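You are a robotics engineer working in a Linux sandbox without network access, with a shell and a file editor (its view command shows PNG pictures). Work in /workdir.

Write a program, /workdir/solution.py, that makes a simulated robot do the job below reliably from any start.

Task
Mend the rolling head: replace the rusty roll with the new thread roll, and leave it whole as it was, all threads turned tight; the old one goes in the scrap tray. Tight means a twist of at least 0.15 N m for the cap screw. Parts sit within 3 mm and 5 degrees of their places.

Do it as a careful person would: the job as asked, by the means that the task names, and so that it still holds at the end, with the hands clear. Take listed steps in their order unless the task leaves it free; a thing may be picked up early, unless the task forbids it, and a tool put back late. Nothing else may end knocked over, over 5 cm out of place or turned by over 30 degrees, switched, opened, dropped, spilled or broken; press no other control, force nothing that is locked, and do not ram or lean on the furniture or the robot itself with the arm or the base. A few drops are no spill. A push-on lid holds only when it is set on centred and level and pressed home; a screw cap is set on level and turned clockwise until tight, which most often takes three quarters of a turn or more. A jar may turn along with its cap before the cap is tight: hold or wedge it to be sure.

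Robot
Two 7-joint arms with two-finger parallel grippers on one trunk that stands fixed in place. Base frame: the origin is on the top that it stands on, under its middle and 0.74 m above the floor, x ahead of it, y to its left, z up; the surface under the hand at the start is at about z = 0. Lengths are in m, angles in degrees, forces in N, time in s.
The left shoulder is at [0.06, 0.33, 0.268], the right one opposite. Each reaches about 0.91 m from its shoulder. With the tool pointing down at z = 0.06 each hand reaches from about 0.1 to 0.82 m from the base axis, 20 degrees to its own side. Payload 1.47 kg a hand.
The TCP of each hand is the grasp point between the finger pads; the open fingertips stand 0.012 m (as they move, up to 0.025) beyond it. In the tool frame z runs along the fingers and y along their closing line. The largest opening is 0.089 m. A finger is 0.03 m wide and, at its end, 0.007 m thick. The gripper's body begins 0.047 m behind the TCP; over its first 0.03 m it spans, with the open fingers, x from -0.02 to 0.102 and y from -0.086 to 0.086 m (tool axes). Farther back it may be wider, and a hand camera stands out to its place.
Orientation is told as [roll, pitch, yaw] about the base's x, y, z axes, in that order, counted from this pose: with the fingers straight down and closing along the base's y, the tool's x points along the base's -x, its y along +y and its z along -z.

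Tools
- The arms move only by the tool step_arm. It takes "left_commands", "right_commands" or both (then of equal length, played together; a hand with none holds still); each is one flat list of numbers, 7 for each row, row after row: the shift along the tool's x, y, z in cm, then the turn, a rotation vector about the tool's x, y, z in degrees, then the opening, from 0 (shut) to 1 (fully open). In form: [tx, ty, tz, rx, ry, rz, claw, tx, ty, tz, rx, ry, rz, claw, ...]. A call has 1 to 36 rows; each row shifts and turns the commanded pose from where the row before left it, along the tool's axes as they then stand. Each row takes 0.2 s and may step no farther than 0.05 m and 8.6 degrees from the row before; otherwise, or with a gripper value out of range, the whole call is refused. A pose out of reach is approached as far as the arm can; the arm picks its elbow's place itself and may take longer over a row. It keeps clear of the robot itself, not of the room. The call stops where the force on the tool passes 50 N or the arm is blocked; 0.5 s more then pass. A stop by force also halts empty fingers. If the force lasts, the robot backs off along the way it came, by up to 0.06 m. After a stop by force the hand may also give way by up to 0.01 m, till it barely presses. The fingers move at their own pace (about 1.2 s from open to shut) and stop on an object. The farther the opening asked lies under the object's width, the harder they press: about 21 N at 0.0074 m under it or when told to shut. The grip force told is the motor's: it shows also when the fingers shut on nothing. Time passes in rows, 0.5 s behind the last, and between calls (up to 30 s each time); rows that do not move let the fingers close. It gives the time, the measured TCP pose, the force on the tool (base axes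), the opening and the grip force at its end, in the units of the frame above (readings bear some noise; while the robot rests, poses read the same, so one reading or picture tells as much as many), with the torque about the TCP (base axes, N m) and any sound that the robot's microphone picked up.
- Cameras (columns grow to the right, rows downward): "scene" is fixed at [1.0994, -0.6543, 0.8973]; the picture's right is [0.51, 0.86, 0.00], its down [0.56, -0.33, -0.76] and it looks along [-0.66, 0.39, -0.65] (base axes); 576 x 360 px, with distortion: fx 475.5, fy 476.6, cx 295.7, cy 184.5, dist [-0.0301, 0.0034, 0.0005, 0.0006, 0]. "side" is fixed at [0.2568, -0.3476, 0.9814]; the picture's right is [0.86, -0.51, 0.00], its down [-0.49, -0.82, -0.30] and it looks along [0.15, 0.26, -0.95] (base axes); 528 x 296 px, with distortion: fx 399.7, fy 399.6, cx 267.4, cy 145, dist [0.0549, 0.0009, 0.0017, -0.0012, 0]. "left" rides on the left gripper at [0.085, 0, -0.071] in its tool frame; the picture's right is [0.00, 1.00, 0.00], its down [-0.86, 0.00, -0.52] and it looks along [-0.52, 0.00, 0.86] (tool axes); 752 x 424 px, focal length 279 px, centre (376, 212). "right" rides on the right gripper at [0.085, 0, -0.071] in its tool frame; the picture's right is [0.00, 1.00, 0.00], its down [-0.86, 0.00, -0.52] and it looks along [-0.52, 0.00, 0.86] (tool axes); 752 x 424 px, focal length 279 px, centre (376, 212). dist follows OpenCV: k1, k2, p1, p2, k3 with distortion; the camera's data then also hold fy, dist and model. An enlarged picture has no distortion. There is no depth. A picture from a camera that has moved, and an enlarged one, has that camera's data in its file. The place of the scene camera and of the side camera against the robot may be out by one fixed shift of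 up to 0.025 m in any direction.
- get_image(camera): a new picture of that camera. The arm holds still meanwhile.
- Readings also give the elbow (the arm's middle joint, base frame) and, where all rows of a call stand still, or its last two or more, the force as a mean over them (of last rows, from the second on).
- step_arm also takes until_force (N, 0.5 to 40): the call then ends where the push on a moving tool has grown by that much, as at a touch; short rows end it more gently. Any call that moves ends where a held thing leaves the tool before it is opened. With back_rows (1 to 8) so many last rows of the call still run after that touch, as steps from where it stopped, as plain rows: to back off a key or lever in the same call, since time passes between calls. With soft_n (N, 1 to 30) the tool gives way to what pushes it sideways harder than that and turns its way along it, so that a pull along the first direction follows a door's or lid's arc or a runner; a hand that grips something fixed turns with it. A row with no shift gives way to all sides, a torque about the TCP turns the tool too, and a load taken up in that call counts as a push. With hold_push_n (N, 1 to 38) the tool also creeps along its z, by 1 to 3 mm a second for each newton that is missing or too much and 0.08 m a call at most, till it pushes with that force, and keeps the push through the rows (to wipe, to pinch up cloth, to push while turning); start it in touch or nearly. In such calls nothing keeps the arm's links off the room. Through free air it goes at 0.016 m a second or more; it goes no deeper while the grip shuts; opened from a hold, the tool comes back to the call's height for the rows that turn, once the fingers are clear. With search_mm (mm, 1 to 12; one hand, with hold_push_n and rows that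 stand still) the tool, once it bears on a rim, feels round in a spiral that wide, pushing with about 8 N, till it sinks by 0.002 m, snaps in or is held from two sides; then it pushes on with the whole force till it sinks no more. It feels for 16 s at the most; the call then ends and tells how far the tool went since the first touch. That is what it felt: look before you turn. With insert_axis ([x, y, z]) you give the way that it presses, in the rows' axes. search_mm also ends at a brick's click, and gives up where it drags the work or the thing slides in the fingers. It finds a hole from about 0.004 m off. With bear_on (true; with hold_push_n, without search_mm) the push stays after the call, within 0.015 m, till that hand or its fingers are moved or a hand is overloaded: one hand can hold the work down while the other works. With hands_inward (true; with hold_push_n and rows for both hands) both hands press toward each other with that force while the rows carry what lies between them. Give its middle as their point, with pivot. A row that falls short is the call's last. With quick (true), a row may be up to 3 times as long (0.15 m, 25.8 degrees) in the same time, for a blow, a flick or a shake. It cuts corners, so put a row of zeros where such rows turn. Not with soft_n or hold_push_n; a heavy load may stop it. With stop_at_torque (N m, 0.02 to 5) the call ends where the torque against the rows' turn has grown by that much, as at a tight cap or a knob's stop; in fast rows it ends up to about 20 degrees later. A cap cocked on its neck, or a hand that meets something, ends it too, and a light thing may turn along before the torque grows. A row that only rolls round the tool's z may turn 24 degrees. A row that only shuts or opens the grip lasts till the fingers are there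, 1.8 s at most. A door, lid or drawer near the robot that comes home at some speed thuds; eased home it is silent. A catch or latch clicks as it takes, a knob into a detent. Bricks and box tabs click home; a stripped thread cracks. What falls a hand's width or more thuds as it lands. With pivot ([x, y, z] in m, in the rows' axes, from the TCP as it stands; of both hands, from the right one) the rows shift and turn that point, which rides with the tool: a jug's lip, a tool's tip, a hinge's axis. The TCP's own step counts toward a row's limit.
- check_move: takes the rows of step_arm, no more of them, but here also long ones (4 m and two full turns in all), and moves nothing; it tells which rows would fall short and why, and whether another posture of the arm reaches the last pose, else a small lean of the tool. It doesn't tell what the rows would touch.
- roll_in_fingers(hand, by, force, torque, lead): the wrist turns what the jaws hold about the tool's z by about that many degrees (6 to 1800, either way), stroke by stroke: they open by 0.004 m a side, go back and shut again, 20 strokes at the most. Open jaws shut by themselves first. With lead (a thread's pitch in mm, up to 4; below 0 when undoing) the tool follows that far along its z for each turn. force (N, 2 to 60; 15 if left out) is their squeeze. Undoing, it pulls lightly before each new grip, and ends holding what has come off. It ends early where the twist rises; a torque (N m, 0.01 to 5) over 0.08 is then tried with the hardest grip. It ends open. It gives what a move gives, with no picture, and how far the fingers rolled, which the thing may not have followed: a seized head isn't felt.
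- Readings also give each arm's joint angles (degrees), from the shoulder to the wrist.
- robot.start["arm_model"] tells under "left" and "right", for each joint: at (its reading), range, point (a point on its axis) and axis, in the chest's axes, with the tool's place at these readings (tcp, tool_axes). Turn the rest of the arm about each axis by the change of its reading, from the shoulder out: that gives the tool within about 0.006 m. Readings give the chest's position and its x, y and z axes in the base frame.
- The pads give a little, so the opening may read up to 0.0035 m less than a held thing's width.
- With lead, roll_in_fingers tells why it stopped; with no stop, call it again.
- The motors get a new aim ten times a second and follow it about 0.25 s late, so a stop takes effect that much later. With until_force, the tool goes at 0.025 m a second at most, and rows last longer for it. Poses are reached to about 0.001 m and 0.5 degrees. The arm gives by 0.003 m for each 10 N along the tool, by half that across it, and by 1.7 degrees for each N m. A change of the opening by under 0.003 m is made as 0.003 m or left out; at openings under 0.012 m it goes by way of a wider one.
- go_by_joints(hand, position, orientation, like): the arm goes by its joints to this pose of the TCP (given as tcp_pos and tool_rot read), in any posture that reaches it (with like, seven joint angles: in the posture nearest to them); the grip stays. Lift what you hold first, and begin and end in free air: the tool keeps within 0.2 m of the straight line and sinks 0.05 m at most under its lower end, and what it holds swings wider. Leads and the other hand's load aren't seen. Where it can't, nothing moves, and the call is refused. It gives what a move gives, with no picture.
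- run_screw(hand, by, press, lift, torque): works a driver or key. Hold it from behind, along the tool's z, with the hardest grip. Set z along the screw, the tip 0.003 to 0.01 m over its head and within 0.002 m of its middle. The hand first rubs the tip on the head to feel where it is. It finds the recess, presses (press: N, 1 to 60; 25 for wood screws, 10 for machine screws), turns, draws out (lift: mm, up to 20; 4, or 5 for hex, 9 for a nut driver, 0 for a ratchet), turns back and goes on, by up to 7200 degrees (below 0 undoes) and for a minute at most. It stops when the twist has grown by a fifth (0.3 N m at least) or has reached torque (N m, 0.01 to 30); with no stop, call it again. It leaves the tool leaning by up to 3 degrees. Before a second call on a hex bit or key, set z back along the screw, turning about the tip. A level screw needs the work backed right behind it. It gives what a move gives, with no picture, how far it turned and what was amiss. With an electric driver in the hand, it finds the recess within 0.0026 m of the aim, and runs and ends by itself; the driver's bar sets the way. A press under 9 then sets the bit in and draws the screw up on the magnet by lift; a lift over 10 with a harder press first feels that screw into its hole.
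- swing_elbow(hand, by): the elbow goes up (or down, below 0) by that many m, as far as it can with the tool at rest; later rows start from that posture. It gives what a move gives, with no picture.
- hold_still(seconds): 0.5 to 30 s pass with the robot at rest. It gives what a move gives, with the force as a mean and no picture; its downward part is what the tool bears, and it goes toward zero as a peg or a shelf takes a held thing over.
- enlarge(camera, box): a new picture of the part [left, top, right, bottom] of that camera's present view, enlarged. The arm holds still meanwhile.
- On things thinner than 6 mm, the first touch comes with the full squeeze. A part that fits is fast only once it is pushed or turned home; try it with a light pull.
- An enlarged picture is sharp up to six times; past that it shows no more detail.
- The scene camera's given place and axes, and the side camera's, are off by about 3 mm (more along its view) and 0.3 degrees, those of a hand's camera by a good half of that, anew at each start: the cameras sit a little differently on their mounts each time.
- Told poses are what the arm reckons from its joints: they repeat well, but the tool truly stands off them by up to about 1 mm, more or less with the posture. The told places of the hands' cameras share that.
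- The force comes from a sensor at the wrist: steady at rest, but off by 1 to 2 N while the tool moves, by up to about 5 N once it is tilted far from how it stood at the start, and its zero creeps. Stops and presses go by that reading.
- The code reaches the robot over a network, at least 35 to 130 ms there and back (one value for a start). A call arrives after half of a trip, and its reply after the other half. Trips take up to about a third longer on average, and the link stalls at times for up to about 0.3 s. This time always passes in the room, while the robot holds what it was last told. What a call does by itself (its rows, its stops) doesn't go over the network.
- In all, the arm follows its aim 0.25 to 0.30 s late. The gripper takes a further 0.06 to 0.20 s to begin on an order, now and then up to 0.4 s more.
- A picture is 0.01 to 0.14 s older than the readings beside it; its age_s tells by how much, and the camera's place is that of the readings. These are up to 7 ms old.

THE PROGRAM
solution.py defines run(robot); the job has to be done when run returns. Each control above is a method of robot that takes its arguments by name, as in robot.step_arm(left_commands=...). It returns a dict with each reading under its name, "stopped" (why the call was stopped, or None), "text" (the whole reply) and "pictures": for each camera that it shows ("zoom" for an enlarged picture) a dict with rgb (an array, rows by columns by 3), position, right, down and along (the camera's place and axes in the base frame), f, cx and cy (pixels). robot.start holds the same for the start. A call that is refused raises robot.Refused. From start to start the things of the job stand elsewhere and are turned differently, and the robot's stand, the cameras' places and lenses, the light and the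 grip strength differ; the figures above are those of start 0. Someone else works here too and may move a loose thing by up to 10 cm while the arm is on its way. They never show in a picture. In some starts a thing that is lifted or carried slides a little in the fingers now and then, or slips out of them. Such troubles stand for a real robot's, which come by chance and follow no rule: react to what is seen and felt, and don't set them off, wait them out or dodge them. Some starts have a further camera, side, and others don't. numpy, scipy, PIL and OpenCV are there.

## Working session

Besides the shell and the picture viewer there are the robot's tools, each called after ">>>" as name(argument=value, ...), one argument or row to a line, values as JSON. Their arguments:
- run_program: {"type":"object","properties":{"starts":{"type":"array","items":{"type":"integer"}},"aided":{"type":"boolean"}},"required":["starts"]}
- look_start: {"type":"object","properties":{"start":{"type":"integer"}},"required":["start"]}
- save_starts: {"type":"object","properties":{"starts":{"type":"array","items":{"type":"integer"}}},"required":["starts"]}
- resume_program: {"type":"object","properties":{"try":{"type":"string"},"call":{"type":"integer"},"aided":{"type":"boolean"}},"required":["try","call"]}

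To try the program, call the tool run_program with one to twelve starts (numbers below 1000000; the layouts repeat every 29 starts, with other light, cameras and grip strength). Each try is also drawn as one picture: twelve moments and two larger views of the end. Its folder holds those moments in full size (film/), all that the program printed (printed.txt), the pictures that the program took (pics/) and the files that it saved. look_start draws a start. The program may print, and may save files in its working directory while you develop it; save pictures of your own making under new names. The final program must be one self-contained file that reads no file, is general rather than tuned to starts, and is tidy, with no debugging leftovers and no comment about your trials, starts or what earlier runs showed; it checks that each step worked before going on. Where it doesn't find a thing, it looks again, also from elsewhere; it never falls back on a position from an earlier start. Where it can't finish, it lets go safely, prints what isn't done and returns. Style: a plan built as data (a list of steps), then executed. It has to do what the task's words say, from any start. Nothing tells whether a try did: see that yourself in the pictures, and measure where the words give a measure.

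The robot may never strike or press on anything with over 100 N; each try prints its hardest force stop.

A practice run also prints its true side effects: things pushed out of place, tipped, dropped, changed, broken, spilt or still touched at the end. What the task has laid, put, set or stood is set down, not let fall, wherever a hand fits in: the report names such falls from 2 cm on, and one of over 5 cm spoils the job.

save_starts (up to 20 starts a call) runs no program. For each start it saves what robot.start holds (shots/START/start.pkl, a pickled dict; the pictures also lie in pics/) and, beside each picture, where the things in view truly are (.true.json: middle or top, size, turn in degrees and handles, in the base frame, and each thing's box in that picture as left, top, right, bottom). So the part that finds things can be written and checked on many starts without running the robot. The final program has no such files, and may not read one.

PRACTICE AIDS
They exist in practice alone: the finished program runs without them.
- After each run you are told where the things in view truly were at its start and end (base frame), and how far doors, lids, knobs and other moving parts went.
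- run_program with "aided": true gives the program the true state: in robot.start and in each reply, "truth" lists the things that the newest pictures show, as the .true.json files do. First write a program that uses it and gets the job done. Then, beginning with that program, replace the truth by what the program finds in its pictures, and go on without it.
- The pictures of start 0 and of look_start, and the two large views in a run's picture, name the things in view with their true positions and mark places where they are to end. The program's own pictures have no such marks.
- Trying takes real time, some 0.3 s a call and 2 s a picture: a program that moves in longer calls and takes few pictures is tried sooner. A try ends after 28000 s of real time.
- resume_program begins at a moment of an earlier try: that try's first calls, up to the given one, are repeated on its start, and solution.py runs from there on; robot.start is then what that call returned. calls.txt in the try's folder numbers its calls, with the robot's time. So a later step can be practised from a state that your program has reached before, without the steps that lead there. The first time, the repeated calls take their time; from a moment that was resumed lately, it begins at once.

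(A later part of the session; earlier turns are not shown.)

View /workdir/view/t.png

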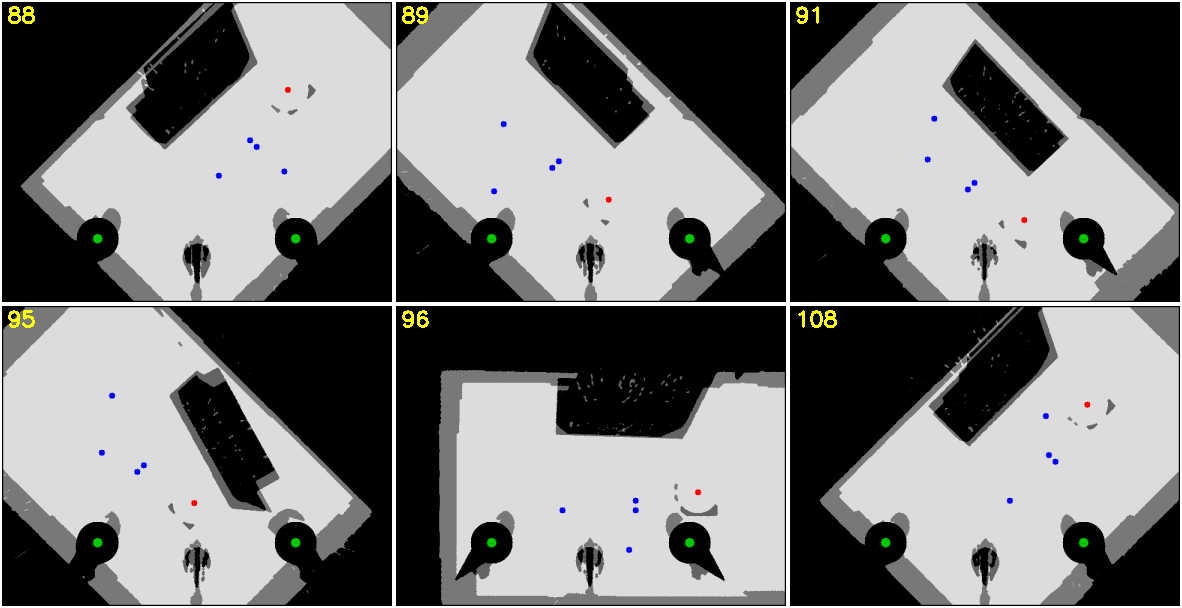

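```bash
cd /workdir && wc -l src/*.py && cat src/a_head.py src/b_arm.py src/c_view.py src/d_parts.py
```

```text
   78 src/a_head.py
  200 src/b_arm.py
  186 src/c_view.py
  123 src/d_parts.py
  113 src/e_room.py
  266 src/f_fit.py
  375 src/g_hands.py
  521 src/h_job.py
 1862 total
"""Mend the rolling head: swap its rusty thread roll for the new one.

The cap screws are spun out with the fingers and ride in the front plate while it
is lifted off.  Plate and washer wait on the table, the rusty roll goes into the
scrap tray, the new roll, the washer and the plate go back on, and the screws are
spun in and tightened with the hex key.  Everything is found with the hand cameras.
Lengths are in m, angles in degrees, forces in N.
"""
from collections import namedtuple
from dataclasses import dataclass
from itertools import product

import cv2
import numpy as np
from scipy import ndimage
from scipy.optimize import least_squares
from scipy.signal import find_peaks
from scipy.spatial.transform import Rotation


class Trouble(Exception):
    """A step did not work out."""


# ---------------------------------------------------------------- geometry

UP = np.array([0.0, 0.0, 1.0])
TOOL_DOWN = np.diag([-1.0, 1.0, -1.0])


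def unit(angle):
    return np.stack([np.cos(np.radians(angle)), np.sin(np.radians(angle))], axis=-1)


def bearing(v):
    return np.degrees(np.arctan2(v[..., 1], v[..., 0]))


def distance(a, b):
    """Distance as seen from above."""
    return np.linalg.norm(np.asarray(a)[..., :2] - np.asarray(b)[..., :2], axis=-1)


def wrap(angle, period=360.0):
    return (angle + period / 2) % period - period / 2


def at(xy, z):
    """The point or points at this height over xy."""
    xy = np.asarray(xy, float)
    return np.stack(np.broadcast_arrays(xy[..., 0], xy[..., 1], z), axis=-1)


def lattice(*ticks):
    """All points with these values along each axis."""
    return np.stack(np.meshgrid(*ticks, indexing="ij"), axis=-1)


def turn(axis, angle):
    """Rotation matrix or matrices about one axis."""
    vectors = np.radians(angle)[..., None] * np.eye(3)["xyz".index(axis)]
    return Rotation.from_rotvec(vectors).as_matrix()


def turn_between(a, b):
    """The rotation vector, in a's axes and degrees, that takes axes a to axes b."""
    return Rotation.from_matrix(a.T @ b).as_rotvec(degrees=True)


def pointing_down(yaw, pitch=0.0):
    """Tool axes for fingers down at this yaw, then pitched about their closing line."""
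    return turn("z", yaw) @ TOOL_DOWN @ turn("y", pitch)


def yaw_and_pitch(axes):
    yaw = bearing(axes[:, 1]) - 90
    rest = pointing_down(yaw).T @ axes
    return yaw, np.degrees(np.arctan2(rest[0, 2], rest[0, 0]))


# ---------------------------------------------------------------- the arms

SHOULDERS = {"left": np.array([0.06, 0.33]), "right": np.array([0.06, -0.33])}
FULL_GAP = 0.0889
MAX_ROWS = 36
ROW_TURN = 8.0
WRIST_RANGE = (25.0, 335.0)             # tool yaw, counted from the arm's own heading
GIVE = np.array([0.00015, 0.00015, 0.0003])     # m for each N, in tool axes
SHOULDER_GAP = 0.22                     # the hand passes its own shoulder no nearer
ELBOW_STRAY = 0.08
CLEAR_HEIGHT = 0.13                     # the things of the job are all lower
TALL = 0.29                             # and so is whatever else stands on the table
LOOKOUT_HEIGHT = 0.38
CAMERA_AT = np.array([0.085, 0.0, -0.071])
CAMERA_AXES = np.array([[0.0, 1.0, 0.0], [-0.855, 0.0, -0.519], [-0.519, 0.0, 0.855]])
CAMERA_FOCAL, PICTURE_SIZE = 279.0, np.array([752, 424])


def fingertip(gap):
    """How far the fingertips stand beyond the TCP; the fingers swing on links."""
    return 0.0254 - 0.0542 + float(np.sqrt(0.0542 ** 2 - ((gap - 0.018) / 2) ** 2))


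class Arm:
    """One arm: its latest readings, the pose that it was last told, and its camera."""

    def __init__(self, robot, side):
        self.robot, self.side, self.shoulder = robot, side, SHOULDERS[side]
        self._read(robot.start)
        self.aim, self.aim_axes, self.claw = self.pos, self.axes, 1.0
        self.rest = self.force, self.moment     # as last read in free air
        self.hang = 0.0                 # how far a held thing reaches below the TCP
        self.parked = False
        self.camera_at = CAMERA_AT
        self.table_colour = None

    def _read(self, reply):
        def reading(name):
            return np.array(reply[f"{self.side}_{name}"], float)

        self.pos = reading("tcp_pos")
        self.axes = Rotation.from_euler("xyz", reading("tool_rot"), degrees=True).as_matrix() @ TOOL_DOWN
        self.force, self.moment = reading("wrist_force"), reading("moment")
        self.gap = float(reading("finger_gap"))
        self.last_joint, self.elbow = reading("joint angles")[6], reading("elbow")

    def _rows(self, poses):
        pos, axes, rows = self.aim, self.aim_axes, []
        for next_pos, next_axes, claw in poses:
            rows += [*(axes.T @ (next_pos - pos) * 100), *turn_between(axes, next_axes), claw]
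            pos, axes = next_pos, next_axes
        return {f"{self.side}_commands": [round(float(value), 5) for value in rows]}

    def play(self, poses, **options):
        """Run through (position, axes, claw) poses, one a row; False if that was cut short."""
        self.parked = False
        for first in range(0, len(poses), MAX_ROWS):
            batch = poses[first:first + MAX_ROWS]
            reply = self.robot.step_arm(**self._rows(batch), **options)
            self._read(reply)
            self.aim, self.aim_axes, self.claw = batch[-1]
            if reply["stopped"]:
                self.aim = self.pos - self.given()
                self.aim_axes = self.axes
                return False
        return True

    def push(self):
        """The force that meets the tool."""
        return self.force - self.rest[0]

    def given(self):
        """How far the tool has given way to that force."""
        return self.axes @ (GIVE * (self.push() @ self.axes))

    def torque_about(self, point):
        """The torque that meets the tool about the upright through this point, in N m."""
        return float((self.moment - self.rest[1] + np.cross(self.pos - point, self.push()))[2])

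    def _arrived(self):
        """In free air: is the tool at its aim?  Also keeps the reckoned aim from drifting."""
        miss, twist = self.pos - self.aim, turn_between(self.aim_axes, self.axes)
        there = np.linalg.norm(miss) < 0.002 and np.linalg.norm(twist) < 1.5
        share = 0.25 if there else 1.0
        if there:
            self.rest = self.force, self.moment
        self.aim = self.aim + share * miss
        self.aim_axes = self.aim_axes @ Rotation.from_rotvec(share * twist, degrees=True).as_matrix()
        return there

    def _straight(self, pos, axes, step):
        twist = turn_between(self.aim_axes, self.aim_axes if axes is None else axes)
        count = 1 + int(max(np.linalg.norm(pos - self.aim) / step, np.linalg.norm(twist) / ROW_TURN))
        return [(self.aim + share * (pos - self.aim),
                 self.aim_axes @ Rotation.from_rotvec(share * twist, degrees=True).as_matrix(),
                 self.claw) for share in np.arange(1, count + 1) / count]

    def move(self, pos, axes=None, step=0.02):
        """A straight move through free air."""
        return self.play(self._straight(pos, axes, step)) and self._arrived()

    def feel(self, pos, axes=None, step=0.004, limit=7.0):
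        """A slow straight move that ends at a touch; True if the tool got all the way."""
        self.play(self._straight(pos, axes, step), until_force=limit)
        return np.linalg.norm(self.pos - pos) < 0.002

    def press(self, pos, axes=None):
        """A short move that goes on against a touch, as far as the arm gives."""
        self.play(self._straight(pos, axes, 0.003))

    def set_gap(self, gap):
        self.play([(self.aim, self.aim_axes, min(1.0, gap / FULL_GAP))])

    def heading(self, pos):
        return bearing(np.asarray(pos)[..., :2] - self.shoulder)

    def wrist(self, pos, yaw):
        return (yaw - self.heading(pos)) % 360

    def wrist_now(self):
        return self.wrist(self.aim, yaw_and_pitch(self.aim_axes)[0])

    def in_turn(self, wrists):
        """These turns of the wrist, in order from the nearer end."""
        return sorted(wrists, reverse=bool(self.wrist_now() > 180))

    def over(self, pos, z, nearest, farthest):
        """The point at this height over pos, kept within this range of the shoulder."""
        out = np.clip(distance(pos, self.shoulder), nearest, farthest)
        return at(self.shoulder + out * unit(self.heading(pos)), z)

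    def wrist_allows(self, pos, yaw):
        return WRIST_RANGE[0] <= self.wrist(pos, yaw) <= WRIST_RANGE[1]

    def route(self, pos, yaw, pitch, step=0.04, row_turn=ROW_TURN, hop=False):
        """The height to start from, and the poses from there to above pos, with the wrist in its range."""
        lowest = pos[2] if hop else CLEAR_HEIGHT + max(self.hang, fingertip(0.018))
        heights = np.clip([self.aim[2], pos[2]], lowest, LOOKOUT_HEIGHT)
        heights[0] = max(heights[0], min(heights[1], LOOKOUT_HEIGHT - 0.05))
        shares = np.linspace(0, 1, 400)
        way = self.aim[:2] + shares[:, None] * (pos[:2] - self.aim[:2]) - self.shoulder
        radii = np.linalg.norm(way, axis=1)
        way *= np.maximum(1, min(SHOULDER_GAP, radii[0], radii[-1]) / radii)[:, None]
        points = at(way + self.shoulder, np.interp(shares, [0, 1], heights))
        wrist_now = 180 + self.last_joint * np.sign(self.shoulder[1])
        wrist_now += wrap(self.wrist_now() - wrist_now)
        yaws = self.heading(points) + np.interp(shares, [0, 1], [wrist_now, self.wrist(pos, yaw)])
        pitches = np.interp(shares, [0, 1], [yaw_and_pitch(self.aim_axes)[1], pitch])
        rows = np.cumsum(np.maximum(np.linalg.norm(np.diff(points, axis=0), axis=1) / step,
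                                    np.hypot(np.diff(yaws), np.diff(pitches)) / row_turn) + 1e-9)
        picks = np.searchsorted(rows, np.linspace(0, rows[-1], int(rows[-1] * 1.05) + 2)[1:] - 1e-12) + 1
        return points[0], [(points[i], pointing_down(yaws[i], pitches[i]), self.claw) for i in picks]

    def reaches(self, pos, yaw, pitch=0.0):
        """Can the hand get there, and a little lower and nearer to its shoulder?"""
        if not self.wrist_allows(pos, yaw):
            return False
        pos = pos - at(0.005 * unit(self.heading(pos)), 0.005)
        top, poses = self.route(pos, yaw, pitch, step=0.1, row_turn=30.0)
        poses = [(top, self.aim_axes, self.claw), *poses, (pos, *poses[-1][1:])]
        return "fall short" not in self.robot.check_move(**self._rows(poses))["text"]

    def travel(self, pos, yaw, pitch=0.0, hop=False):
        """Go to pos or, where that is low and this is more than a hop, to the clear height above it."""
        top, poses = self.route(pos, yaw, pitch, 0.03 if self.hang else 0.04, hop=hop)
        if abs(top[2] - self.aim[2]) > 0.002 and not self.play(self._straight(top, None, 0.03)):
            return False
        self._right_elbow()
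        went = self.play(poses) and self._arrived()
        return went and (pos[2] < self.aim[2] + 0.005 or self.move(pos, step=0.04))

    def _right_elbow(self):
        """Bring an elbow that has swung out back up: the arm is less true with it out."""
        if abs((self.elbow[:2] - self.shoulder) @ unit(self.heading(self.pos) + 90)) > ELBOW_STRAY:
            self._read(self.robot.swing_elbow(hand=self.side, by=0.3))

    def park(self):
        """Fold up high in front of the shoulder, out of the other arm's way."""
        pos = at(self.shoulder + [0.23, 0.0], 0.55)
        for _ in range(2):
            if not self.parked:
                self.travel(pos, 180.0)
                self.parked = np.linalg.norm(self.pos - pos) < 0.03
        return self.parked

    def _view(self, picture):
        return View(picture, self.pos + self.axes @ self.camera_at, self.table_colour)

    def look(self):
        return self._view(self.robot.get_image(camera=self.side)["pictures"][self.side])

    def look_closely(self, point, radius):
        """An enlarged picture of what lies within radius of the point."""
        local = CAMERA_AXES @ ((point - self.pos) @ self.axes - self.camera_at)
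        half = PICTURE_SIZE / 2 * np.clip(CAMERA_FOCAL * radius / local[2] / 212, 1 / 5, 1)
        middle = np.clip(PICTURE_SIZE / 2 + CAMERA_FOCAL * local[:2] / local[2], half, PICTURE_SIZE - half)
        box = [int(round(value)) for value in (*(middle - half), *(middle + half))]
        return self._view(self.robot.enlarge(camera=self.side, box=box)["pictures"]["zoom"])


# ---------------------------------------------------------------- pictures

STRONG_EDGE = 0.025
NEAR, FAR, ABOVE = (1, 0), (-1, 0), (0, 1)      # the side that an edge shows from: outward, upward

# Colours as ranges of hue, saturation and value.
COLOURS = {
    "red": ((-20, 11), (0.26, 1.0), (0.08, 1.0)),
    "orange": ((11, 30), (0.42, 1.0), (0.5, 1.0)),
    "handle": ((5, 36), (0.3, 1.0), (0.12, 1.0)),
    "rust": ((9, 31), (0.25, 1.0), (0.1, 0.65)),
    "bronze": ((32, 56), (0.38, 1.0), (0.2, 1.0)),
    "blue": ((200, 240), (0.42, 1.0), (0.15, 1.0)),
}


def tint(rgb):
    """Colour without brightness: the logarithms of red and of blue over green."""
    tone = np.log(cv2.GaussianBlur(rgb.astype(np.float32), (0, 0), 0.8) + 4)
    return tone[..., [0, 2]] - tone[..., 1:2]


def table_colour(views):
    """Tint and brightness of the table: the commonest colour in the views that is not grey."""
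    tints = np.vstack([tint(view.rgb)[::4, ::4].reshape(-1, 2) for view in views])
    greens = np.concatenate([view.rgb[::4, ::4, 1].ravel() for view in views])
    coloured = (np.hypot(*tints.T) > 0.18) & (greens > 50)
    counts, *bins = np.histogram2d(*tints[coloured].T, bins=60, range=[[-1.2, 1.2]] * 2)
    peak = np.unravel_index(ndimage.gaussian_filter(counts, 1).argmax(), counts.shape)
    near = np.hypot(*(tints - [bins[0][peak[0]] + 0.02, bins[1][peak[1]] + 0.02]).T) < 0.15
    return np.median(tints[near], axis=0), float(np.median(greens[near]))


def sample(image, pixels):
    """The image's values at these pixels, 0 outside it."""
    flat = np.clip(pixels, -9, 9000).reshape(-1, 2).astype(np.float32)
    padded = np.pad(flat, ((0, -len(flat) % 1024), (0, 0))).reshape(-1, 1024, 2)
    values = cv2.remap(image, padded, None, cv2.INTER_LINEAR).reshape(-1, *image.shape[2:])
    return values[:len(flat)].reshape(pixels.shape[:-1] + image.shape[2:])


class View:
    """One picture, the place that it was taken from, and the table's colour in that camera."""

    def __init__(self, picture, eye, table):
        self.rgb, self.eye, self.table = picture["rgb"], eye, table
        self.axes = np.array([picture[name] for name in ("right", "down", "along")], float)
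        self.focal = picture["f"]
        self.centre = np.array([picture["cx"], picture["cy"]], float)
        self._tensors = {}

    def project(self, points):
        local = (np.asarray(points, float) - self.eye) @ self.axes.T
        return self.centre + self.focal * local[..., :2] / np.maximum(local[..., 2:], 1e-3)

    def shows(self, pixels):
        height, width = self.rgb.shape[:2]
        return np.all((pixels >= 2) & (pixels <= [width - 3, height - 3]), axis=-1)

    def mask(self, colour):
        """1 where the picture has this colour, else 0."""
        rgb = cv2.GaussianBlur(self.rgb.astype(np.float32) / 255, (0, 0), 0.7)
        if colour in COLOURS:
            hsv = cv2.cvtColor(rgb, cv2.COLOR_RGB2HSV)
            hsv[..., 0] = (hsv[..., 0] + 30) % 360 - 30
            low, high = np.array(COLOURS[colour]).T
            return np.all((hsv >= low) & (hsv <= high), axis=2).astype(np.float32)
        tints, brightness = tint(self.rgb), rgb[..., 1] * 255 / self.table[1]
        table = (np.linalg.norm(tints - self.table[0], axis=2) < 0.16) & (brightness > 0.3)
        grey = ~table & (np.linalg.norm(tints, axis=2) < 0.3)
        masks = {"table": table, "steel": grey & (brightness > 0.8), "dark": brightness < 0.72,
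                 "black": ~table & (np.linalg.norm(tints, axis=2) < 0.45) & (brightness < 0.6)}
        return masks[colour].astype(np.float32)

    def edge_strength(self, pixels, normals, blur=0):
        """How much more the colour changes across an edge at these pixels than along it."""
        if blur not in self._tensors:
            tone = cv2.GaussianBlur(np.sqrt(self.rgb.astype(np.float32) / 255), (0, 0), 0.8)
            gx, gy = (cv2.Sobel(tone, cv2.CV_32F, i, 1 - i, scale=0.125) for i in (1, 0))
            tensor = np.dstack([(gx * gx - gy * gy).mean(2), (2 * gx * gy).mean(2)])
            if blur:
                size = np.linalg.norm(tensor, axis=2, keepdims=True) + 1e-12
                tensor = cv2.GaussianBlur(tensor / size * np.tanh(size / STRONG_EDGE ** 2), (0, 0), blur)
            self._tensors[blur] = tensor
        tensor = sample(self._tensors[blur], pixels)
        nx, ny = normals[..., 0], normals[..., 1]
        return tensor[..., 0] * (nx * nx - ny * ny) + tensor[..., 1] * 2 * nx * ny


def level_edge(points, out, seen):
    """Points on a level edge with this outward side, as rows of (point, tangent, facing)."""
    return np.stack(np.broadcast_arrays(points, np.cross(UP, out), seen[0] * out + seen[1] * UP), axis=1)


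def rim(radius, z, seen=ABOVE, centre=(0.0, 0.0), arc=(0.0, 360.0)):
    count = max(4, int(radius * np.radians(arc[1] - arc[0]) / 0.0012))
    out = at(unit(arc[0] + (np.arange(count) + 0.5) * (arc[1] - arc[0]) / count), 0.0)
    return level_edge(at(centre, z) + radius * out, out, seen)


def outline(corners, radius, z, seen=ABOVE):
    """The level outline at this distance around a polygon."""
    pieces = []
    for i, corner in enumerate(corners):
        after = corners[(i + 1) % len(corners)]
        first, last = bearing(corner - corners[i - 1]) - 90, bearing(after - corner) - 90
        pieces.append(rim(radius, z, seen, corner, (first, first + (last - first) % 360)))
        out = at(unit(last), 0.0)
        side = np.linspace(at(corner, z), at(after, z), int(distance(corner, after) / 0.0015))
        pieces.append(level_edge(side + radius * out, out, seen))
    return np.vstack(pieces)


def draw(view, edges, origin, axes):
    """Pixels and picture normals of a part's edges at one pose or many, and which are seen."""
    points, tangents, facing = (edges[:, i] @ np.swapaxes(axes, -1, -2) for i in range(3))
    points = points + origin[..., None, :]
    pixels = view.project(points)
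    along = view.project(points + 1e-4 * tangents) - pixels
    normals = along[..., ::-1] * [1, -1] / (np.linalg.norm(along, axis=-1, keepdims=True) + 1e-9)
    visible = (np.sum(facing * (view.eye - points), axis=-1) >= 0) & view.shows(pixels)
    return pixels, normals, visible


def snap(view, pixels, normals, reach):
    """The way from each pixel along its normal to the best edge within reach, and its weight."""
    steps = np.arange(-reach - 0.5, reach + 0.51, 0.25)
    probes = pixels[:, None] + steps[:, None] * normals[:, None]
    strength = np.sqrt(np.maximum(view.edge_strength(probes, normals[:, None]), 0))
    strength = ndimage.gaussian_filter1d(strength, 2.0, axis=1, mode="nearest")
    peaks, inner = np.zeros_like(strength), strength[:, 1:-1]
    peaks[:, 1:-1] = np.where((inner > strength[:, :-2]) & (inner >= strength[:, 2:]), inner, 0)
    peaks = np.tanh(peaks / STRONG_EDGE)
    best = np.argmax(peaks * np.exp(-0.5 * (steps / reach) ** 2), axis=1)
    return steps[best], peaks[np.arange(len(best)), best]


def refine(sights, edges, guess, sway):
    """Fit the parameters of a part's pose to the edges in each (view, pose function) pair.

    sway tells how far each parameter may be from its guess.  Gives the parameters and the
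    share of the part's edges that the pictures then bear out.
    """
    guess = found = np.array(guess, float)

    def misses(parameters, matches):
        out = []
        for (view, pose), (points, targets, normals, weight) in zip(sights, matches):
            origin, axes = pose(parameters)
            out.append(np.sum((view.project(points @ axes.T + origin) - targets) * normals, axis=1) * weight)
        return np.concatenate(out + [(parameters - guess) / sway])

    for reach in (4.0, 3.0, 2.0, 1.5):
        matches = []
        for view, pose in sights:
            pixels, normals, visible = draw(view, edges, *pose(found))
            if visible.sum() < 10:
                return found, 0.0
            pixels, normals = pixels[visible], normals[visible]
            way, weight = snap(view, pixels, normals, reach)
            matches.append((edges[visible, 0], pixels + way[:, None] * normals, normals, weight))
        found = least_squares(misses, found, loss="soft_l1", f_scale=0.4, x_scale=sway,
                              max_nfev=8, args=(matches,)).x
    weights = np.concatenate([match[3] for match in matches])
    return found, float(np.mean((weights > 0.25) & (np.abs(misses(found, matches)[:len(weights)]) < weights)))


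def match(view, edges, pose, ranges):
    """Search each parameter's (low, high, step) for the part, and refine the best few poses.

    A step should move the part's edges by about a millimetre.  Gives what refine gives.
    """
    steps = np.array([step for _, _, step in ranges])
    grid = lattice(*[np.arange(low, high + step / 2, step) for low, high, step in ranges])
    trials, few = grid.reshape(-1, len(ranges)), edges[::1 + len(edges) // 160]
    blur = max(1, round(0.0005 * view.focal / np.linalg.norm(pose(trials.mean(0))[0] - view.eye)))
    scores = []
    for batch in np.array_split(trials, 1 + len(trials) // 1000):
        pixels, normals, visible = draw(view, few, *pose(batch))
        scores.append(np.sum(view.edge_strength(pixels, normals, blur) * visible, axis=1))
    scores = np.concatenate(scores).reshape(grid.shape[:-1])
    peaks = np.where(scores == ndimage.maximum_filter(scores, 3), scores, -np.inf).ravel()
    best = [i for i in np.argsort(-peaks)[:4] if peaks[i] > -np.inf]
    return max((refine([(view, pose)], edges, trials[i], 2 * steps) for i in best), key=lambda fit: fit[1])


# ---------------------------------------------------------------- the things of the job

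# Heights in the head: where a roll, a washer and the plate bear, and the screws' heads when tight.
ROLL_SEAT, WASHER_SEAT, PLATE_SEAT, SCREW_TOP = 0.044, 0.070, 0.076, 0.092
PIN_TOP = 0.082
PINS = 0.031 * unit(np.array([0.0, 120.0, 240.0]))
SCREW_WIDTH, THREAD_LENGTH, THREAD_PITCH = 0.013, 0.0076, 0.00125
TRAY_FLOOR = 0.004
HOLDER_FLOOR, HOLDER_TOP = 0.004, 0.045
KEY_LENGTH = 0.099          # from the middle of its handle to its tip


def screw_edges(centre):
    """The head of a screw that bears on the plate."""
    return np.vstack([rim(0.0065, 0.0155, FAR, centre), rim(0.0065, 0.008, NEAR, centre)])


def two_faced(height, *rims):
    """The edges of a ring whose underside looks like its top."""
    edges = np.vstack(rims)
    underside = edges[edges[:, 2, 2] > 0] * [1, 1, -1]
    underside[:, 0, 2] += height
    return np.vstack([edges, underside])


def hoops(*sizes):
    """Points on level circles of these radii and heights."""
    return np.vstack([at(radius * unit(np.arange(0, 360, 30)), z) for radius, z in sizes])


BARE_PLATE_EDGES = np.vstack([
    rim(0.009, 0.0245), rim(0.0105, 0.026), rim(0.0124, 0.026), rim(0.013, 0.008, NEAR),
    outline(PINS, 0.014, 0.008), outline(PINS, 0.014, 0.0, NEAR)])
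PLATE_EDGES = np.vstack([BARE_PLATE_EDGES, *map(screw_edges, PINS)])
ROLL_EDGES = two_faced(
    0.026, rim(0.0082, 0.025, FAR), rim(0.0092, 0.026), rim(0.0205, 0.026),
    rim(0.0212, 0.0254, NEAR), rim(0.023, 0.0238, NEAR), rim(0.023, 0.0038, NEAR))
WASHER_EDGES = two_faced(
    0.006, rim(0.0083, 0.0008, FAR), rim(0.0083, 0.0052, FAR), rim(0.0091, 0.006), rim(0.0146, 0.006),
    rim(0.015, 0.0053, NEAR), rim(0.015, 0.0004, NEAR))
HOLE_EDGES = np.vstack([rim(0.0055, HOLDER_TOP), rim(0.004, HOLDER_TOP - 0.0015)])
ROLL_BODY = hoops((0.013, 0.002), (0.021, 0.002), (0.013, 0.024), (0.021, 0.024))

# The fingers' gap on a thing, the fingertips' height over its underside, and how far off its
# middle the pads take it.
Grip = namedtuple("Grip", "width tips offset", defaults=[0.0])


@dataclass(eq=False)
class Thing:
    """A thing as it stands or lies on the table.

    look tells how it shows from afar, as rings of (colour, height, inner radius, outer radius,
    share of the ring that has the colour).  body holds points within it, by their colour.
    period is the turn after which it looks the same, 0 if it is round.
    """

    name: str
    radius: float
    height: float
    look: tuple = ()
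    body: dict = None
    edges: np.ndarray = None
    period: float = 0
    grip: Grip = None


HEAD = Thing("rolling head", 0.093, 0.102, look=(
    ("steel", 0.086, 0.013, 0.024, 0.9), ("dark", 0.012, 0.056, 0.066, 0.8),
    ("table", 0.0, 0.097, 0.11, 0.9)))
TRAY = Thing("scrap tray", 0.083, 0.03, look=(
    ("red", 0.02, 0.03, 0.05, 1.0), ("red", 0.02, 0.05, 0.07, 0.7), ("table", 0.015, 0.088, 0.1, 0.9)))
HOLDER = Thing("key holder", 0.06, HOLDER_TOP, edges=HOLE_EDGES)
KEY = Thing("hex key", 0.04, 0.112, grip=Grip(0.018, 0.0), look=(
    ("orange", 0.105, 0.0, 0.007, 1.0), ("orange", 0.105, 0.025, 0.036, 0.17),
    ("blue", 0.01, 0.015, 0.04, 0.3)))
FALLEN_KEY = Thing("fallen hex key", 0.06, 0.018, period=360, grip=Grip(0.076, 0.001), body={
    "handle": lattice([-0.006, 0.006], np.linspace(-0.035, 0.035, 5), [0.003, 0.015]).reshape(-1, 3),
    "black": lattice(np.linspace(-0.097, -0.014, 14), [0.0], [0.009]).reshape(-1, 3)})
PLATE = Thing(
    "front plate", 0.045, 0.026, edges=BARE_PLATE_EDGES, period=120, grip=Grip(0.026, 0.012, 0.0085),
    look=(("steel", 0.012, 0.013, 0.026, 0.8), ("table", 0.008, 0.048, 0.058, 0.9)),
    body={"steel": hoops((0.011, 0.024), (0.019, 0.002))})
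WASHER = Thing(
    "washer", 0.015, 0.006, edges=WASHER_EDGES, grip=Grip(0.030, 0.001),
    look=(("bronze", 0.005, 0.01, 0.014, 0.9), ("table", 0.003, 0.02, 0.028, 0.9)),
    body={"bronze": hoops((0.01, 0.001), (0.014, 0.001), (0.01, 0.005), (0.014, 0.005))})
RUSTY_ROLL = Thing(
    "rusty roll", 0.023, 0.026, edges=ROLL_EDGES, grip=Grip(0.046, 0.003), body={"rust": ROLL_BODY},
    look=(("rust", 0.026, 0.011, 0.02, 0.8), ("rust", 0.026, 0.0, 0.011, 0.6)))
NEW_ROLL = Thing(
    "new roll", 0.023, 0.026, edges=ROLL_EDGES, grip=Grip(0.046, 0.003), body={"steel": ROLL_BODY},
    look=(("steel", 0.026, 0.011, 0.02, 0.95), ("table", 0.018, 0.03, 0.035, 0.95),
          ("table", 0.018, 0.035, 0.04, 0.95)))
# The coloured oblongs that show from above: colour, height, length and width.
OBLONGS = {KEY: ("handle", HOLDER_FLOOR + KEY_LENGTH, 0.076, 0.018), TRAY: ("red", 0.03, 0.13, 0.1)}

LEVEL = np.eye(3)


class Place(namedtuple("Place", "pos yaw lean", defaults=[0.0, LEVEL])):
    """The middle of a thing's underside, its yaw, and the rotation that then tips it."""

    @property
    def axis(self):
        return self.lean[:, 2]

    @property
    def is_level(self):
        return self.lean is LEVEL

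    @property
    def on_head(self):
        return self.pos[2] > ROLL_SEAT - 0.004

    def middle(self, thing):
        return self.pos + thing.height / 2 * self.axis

    def tilt(self, yaw):
        """How far it leans towards this direction."""
        return np.degrees(np.arctan2(unit(yaw) @ self.axis[:2], self.axis[2]))
```

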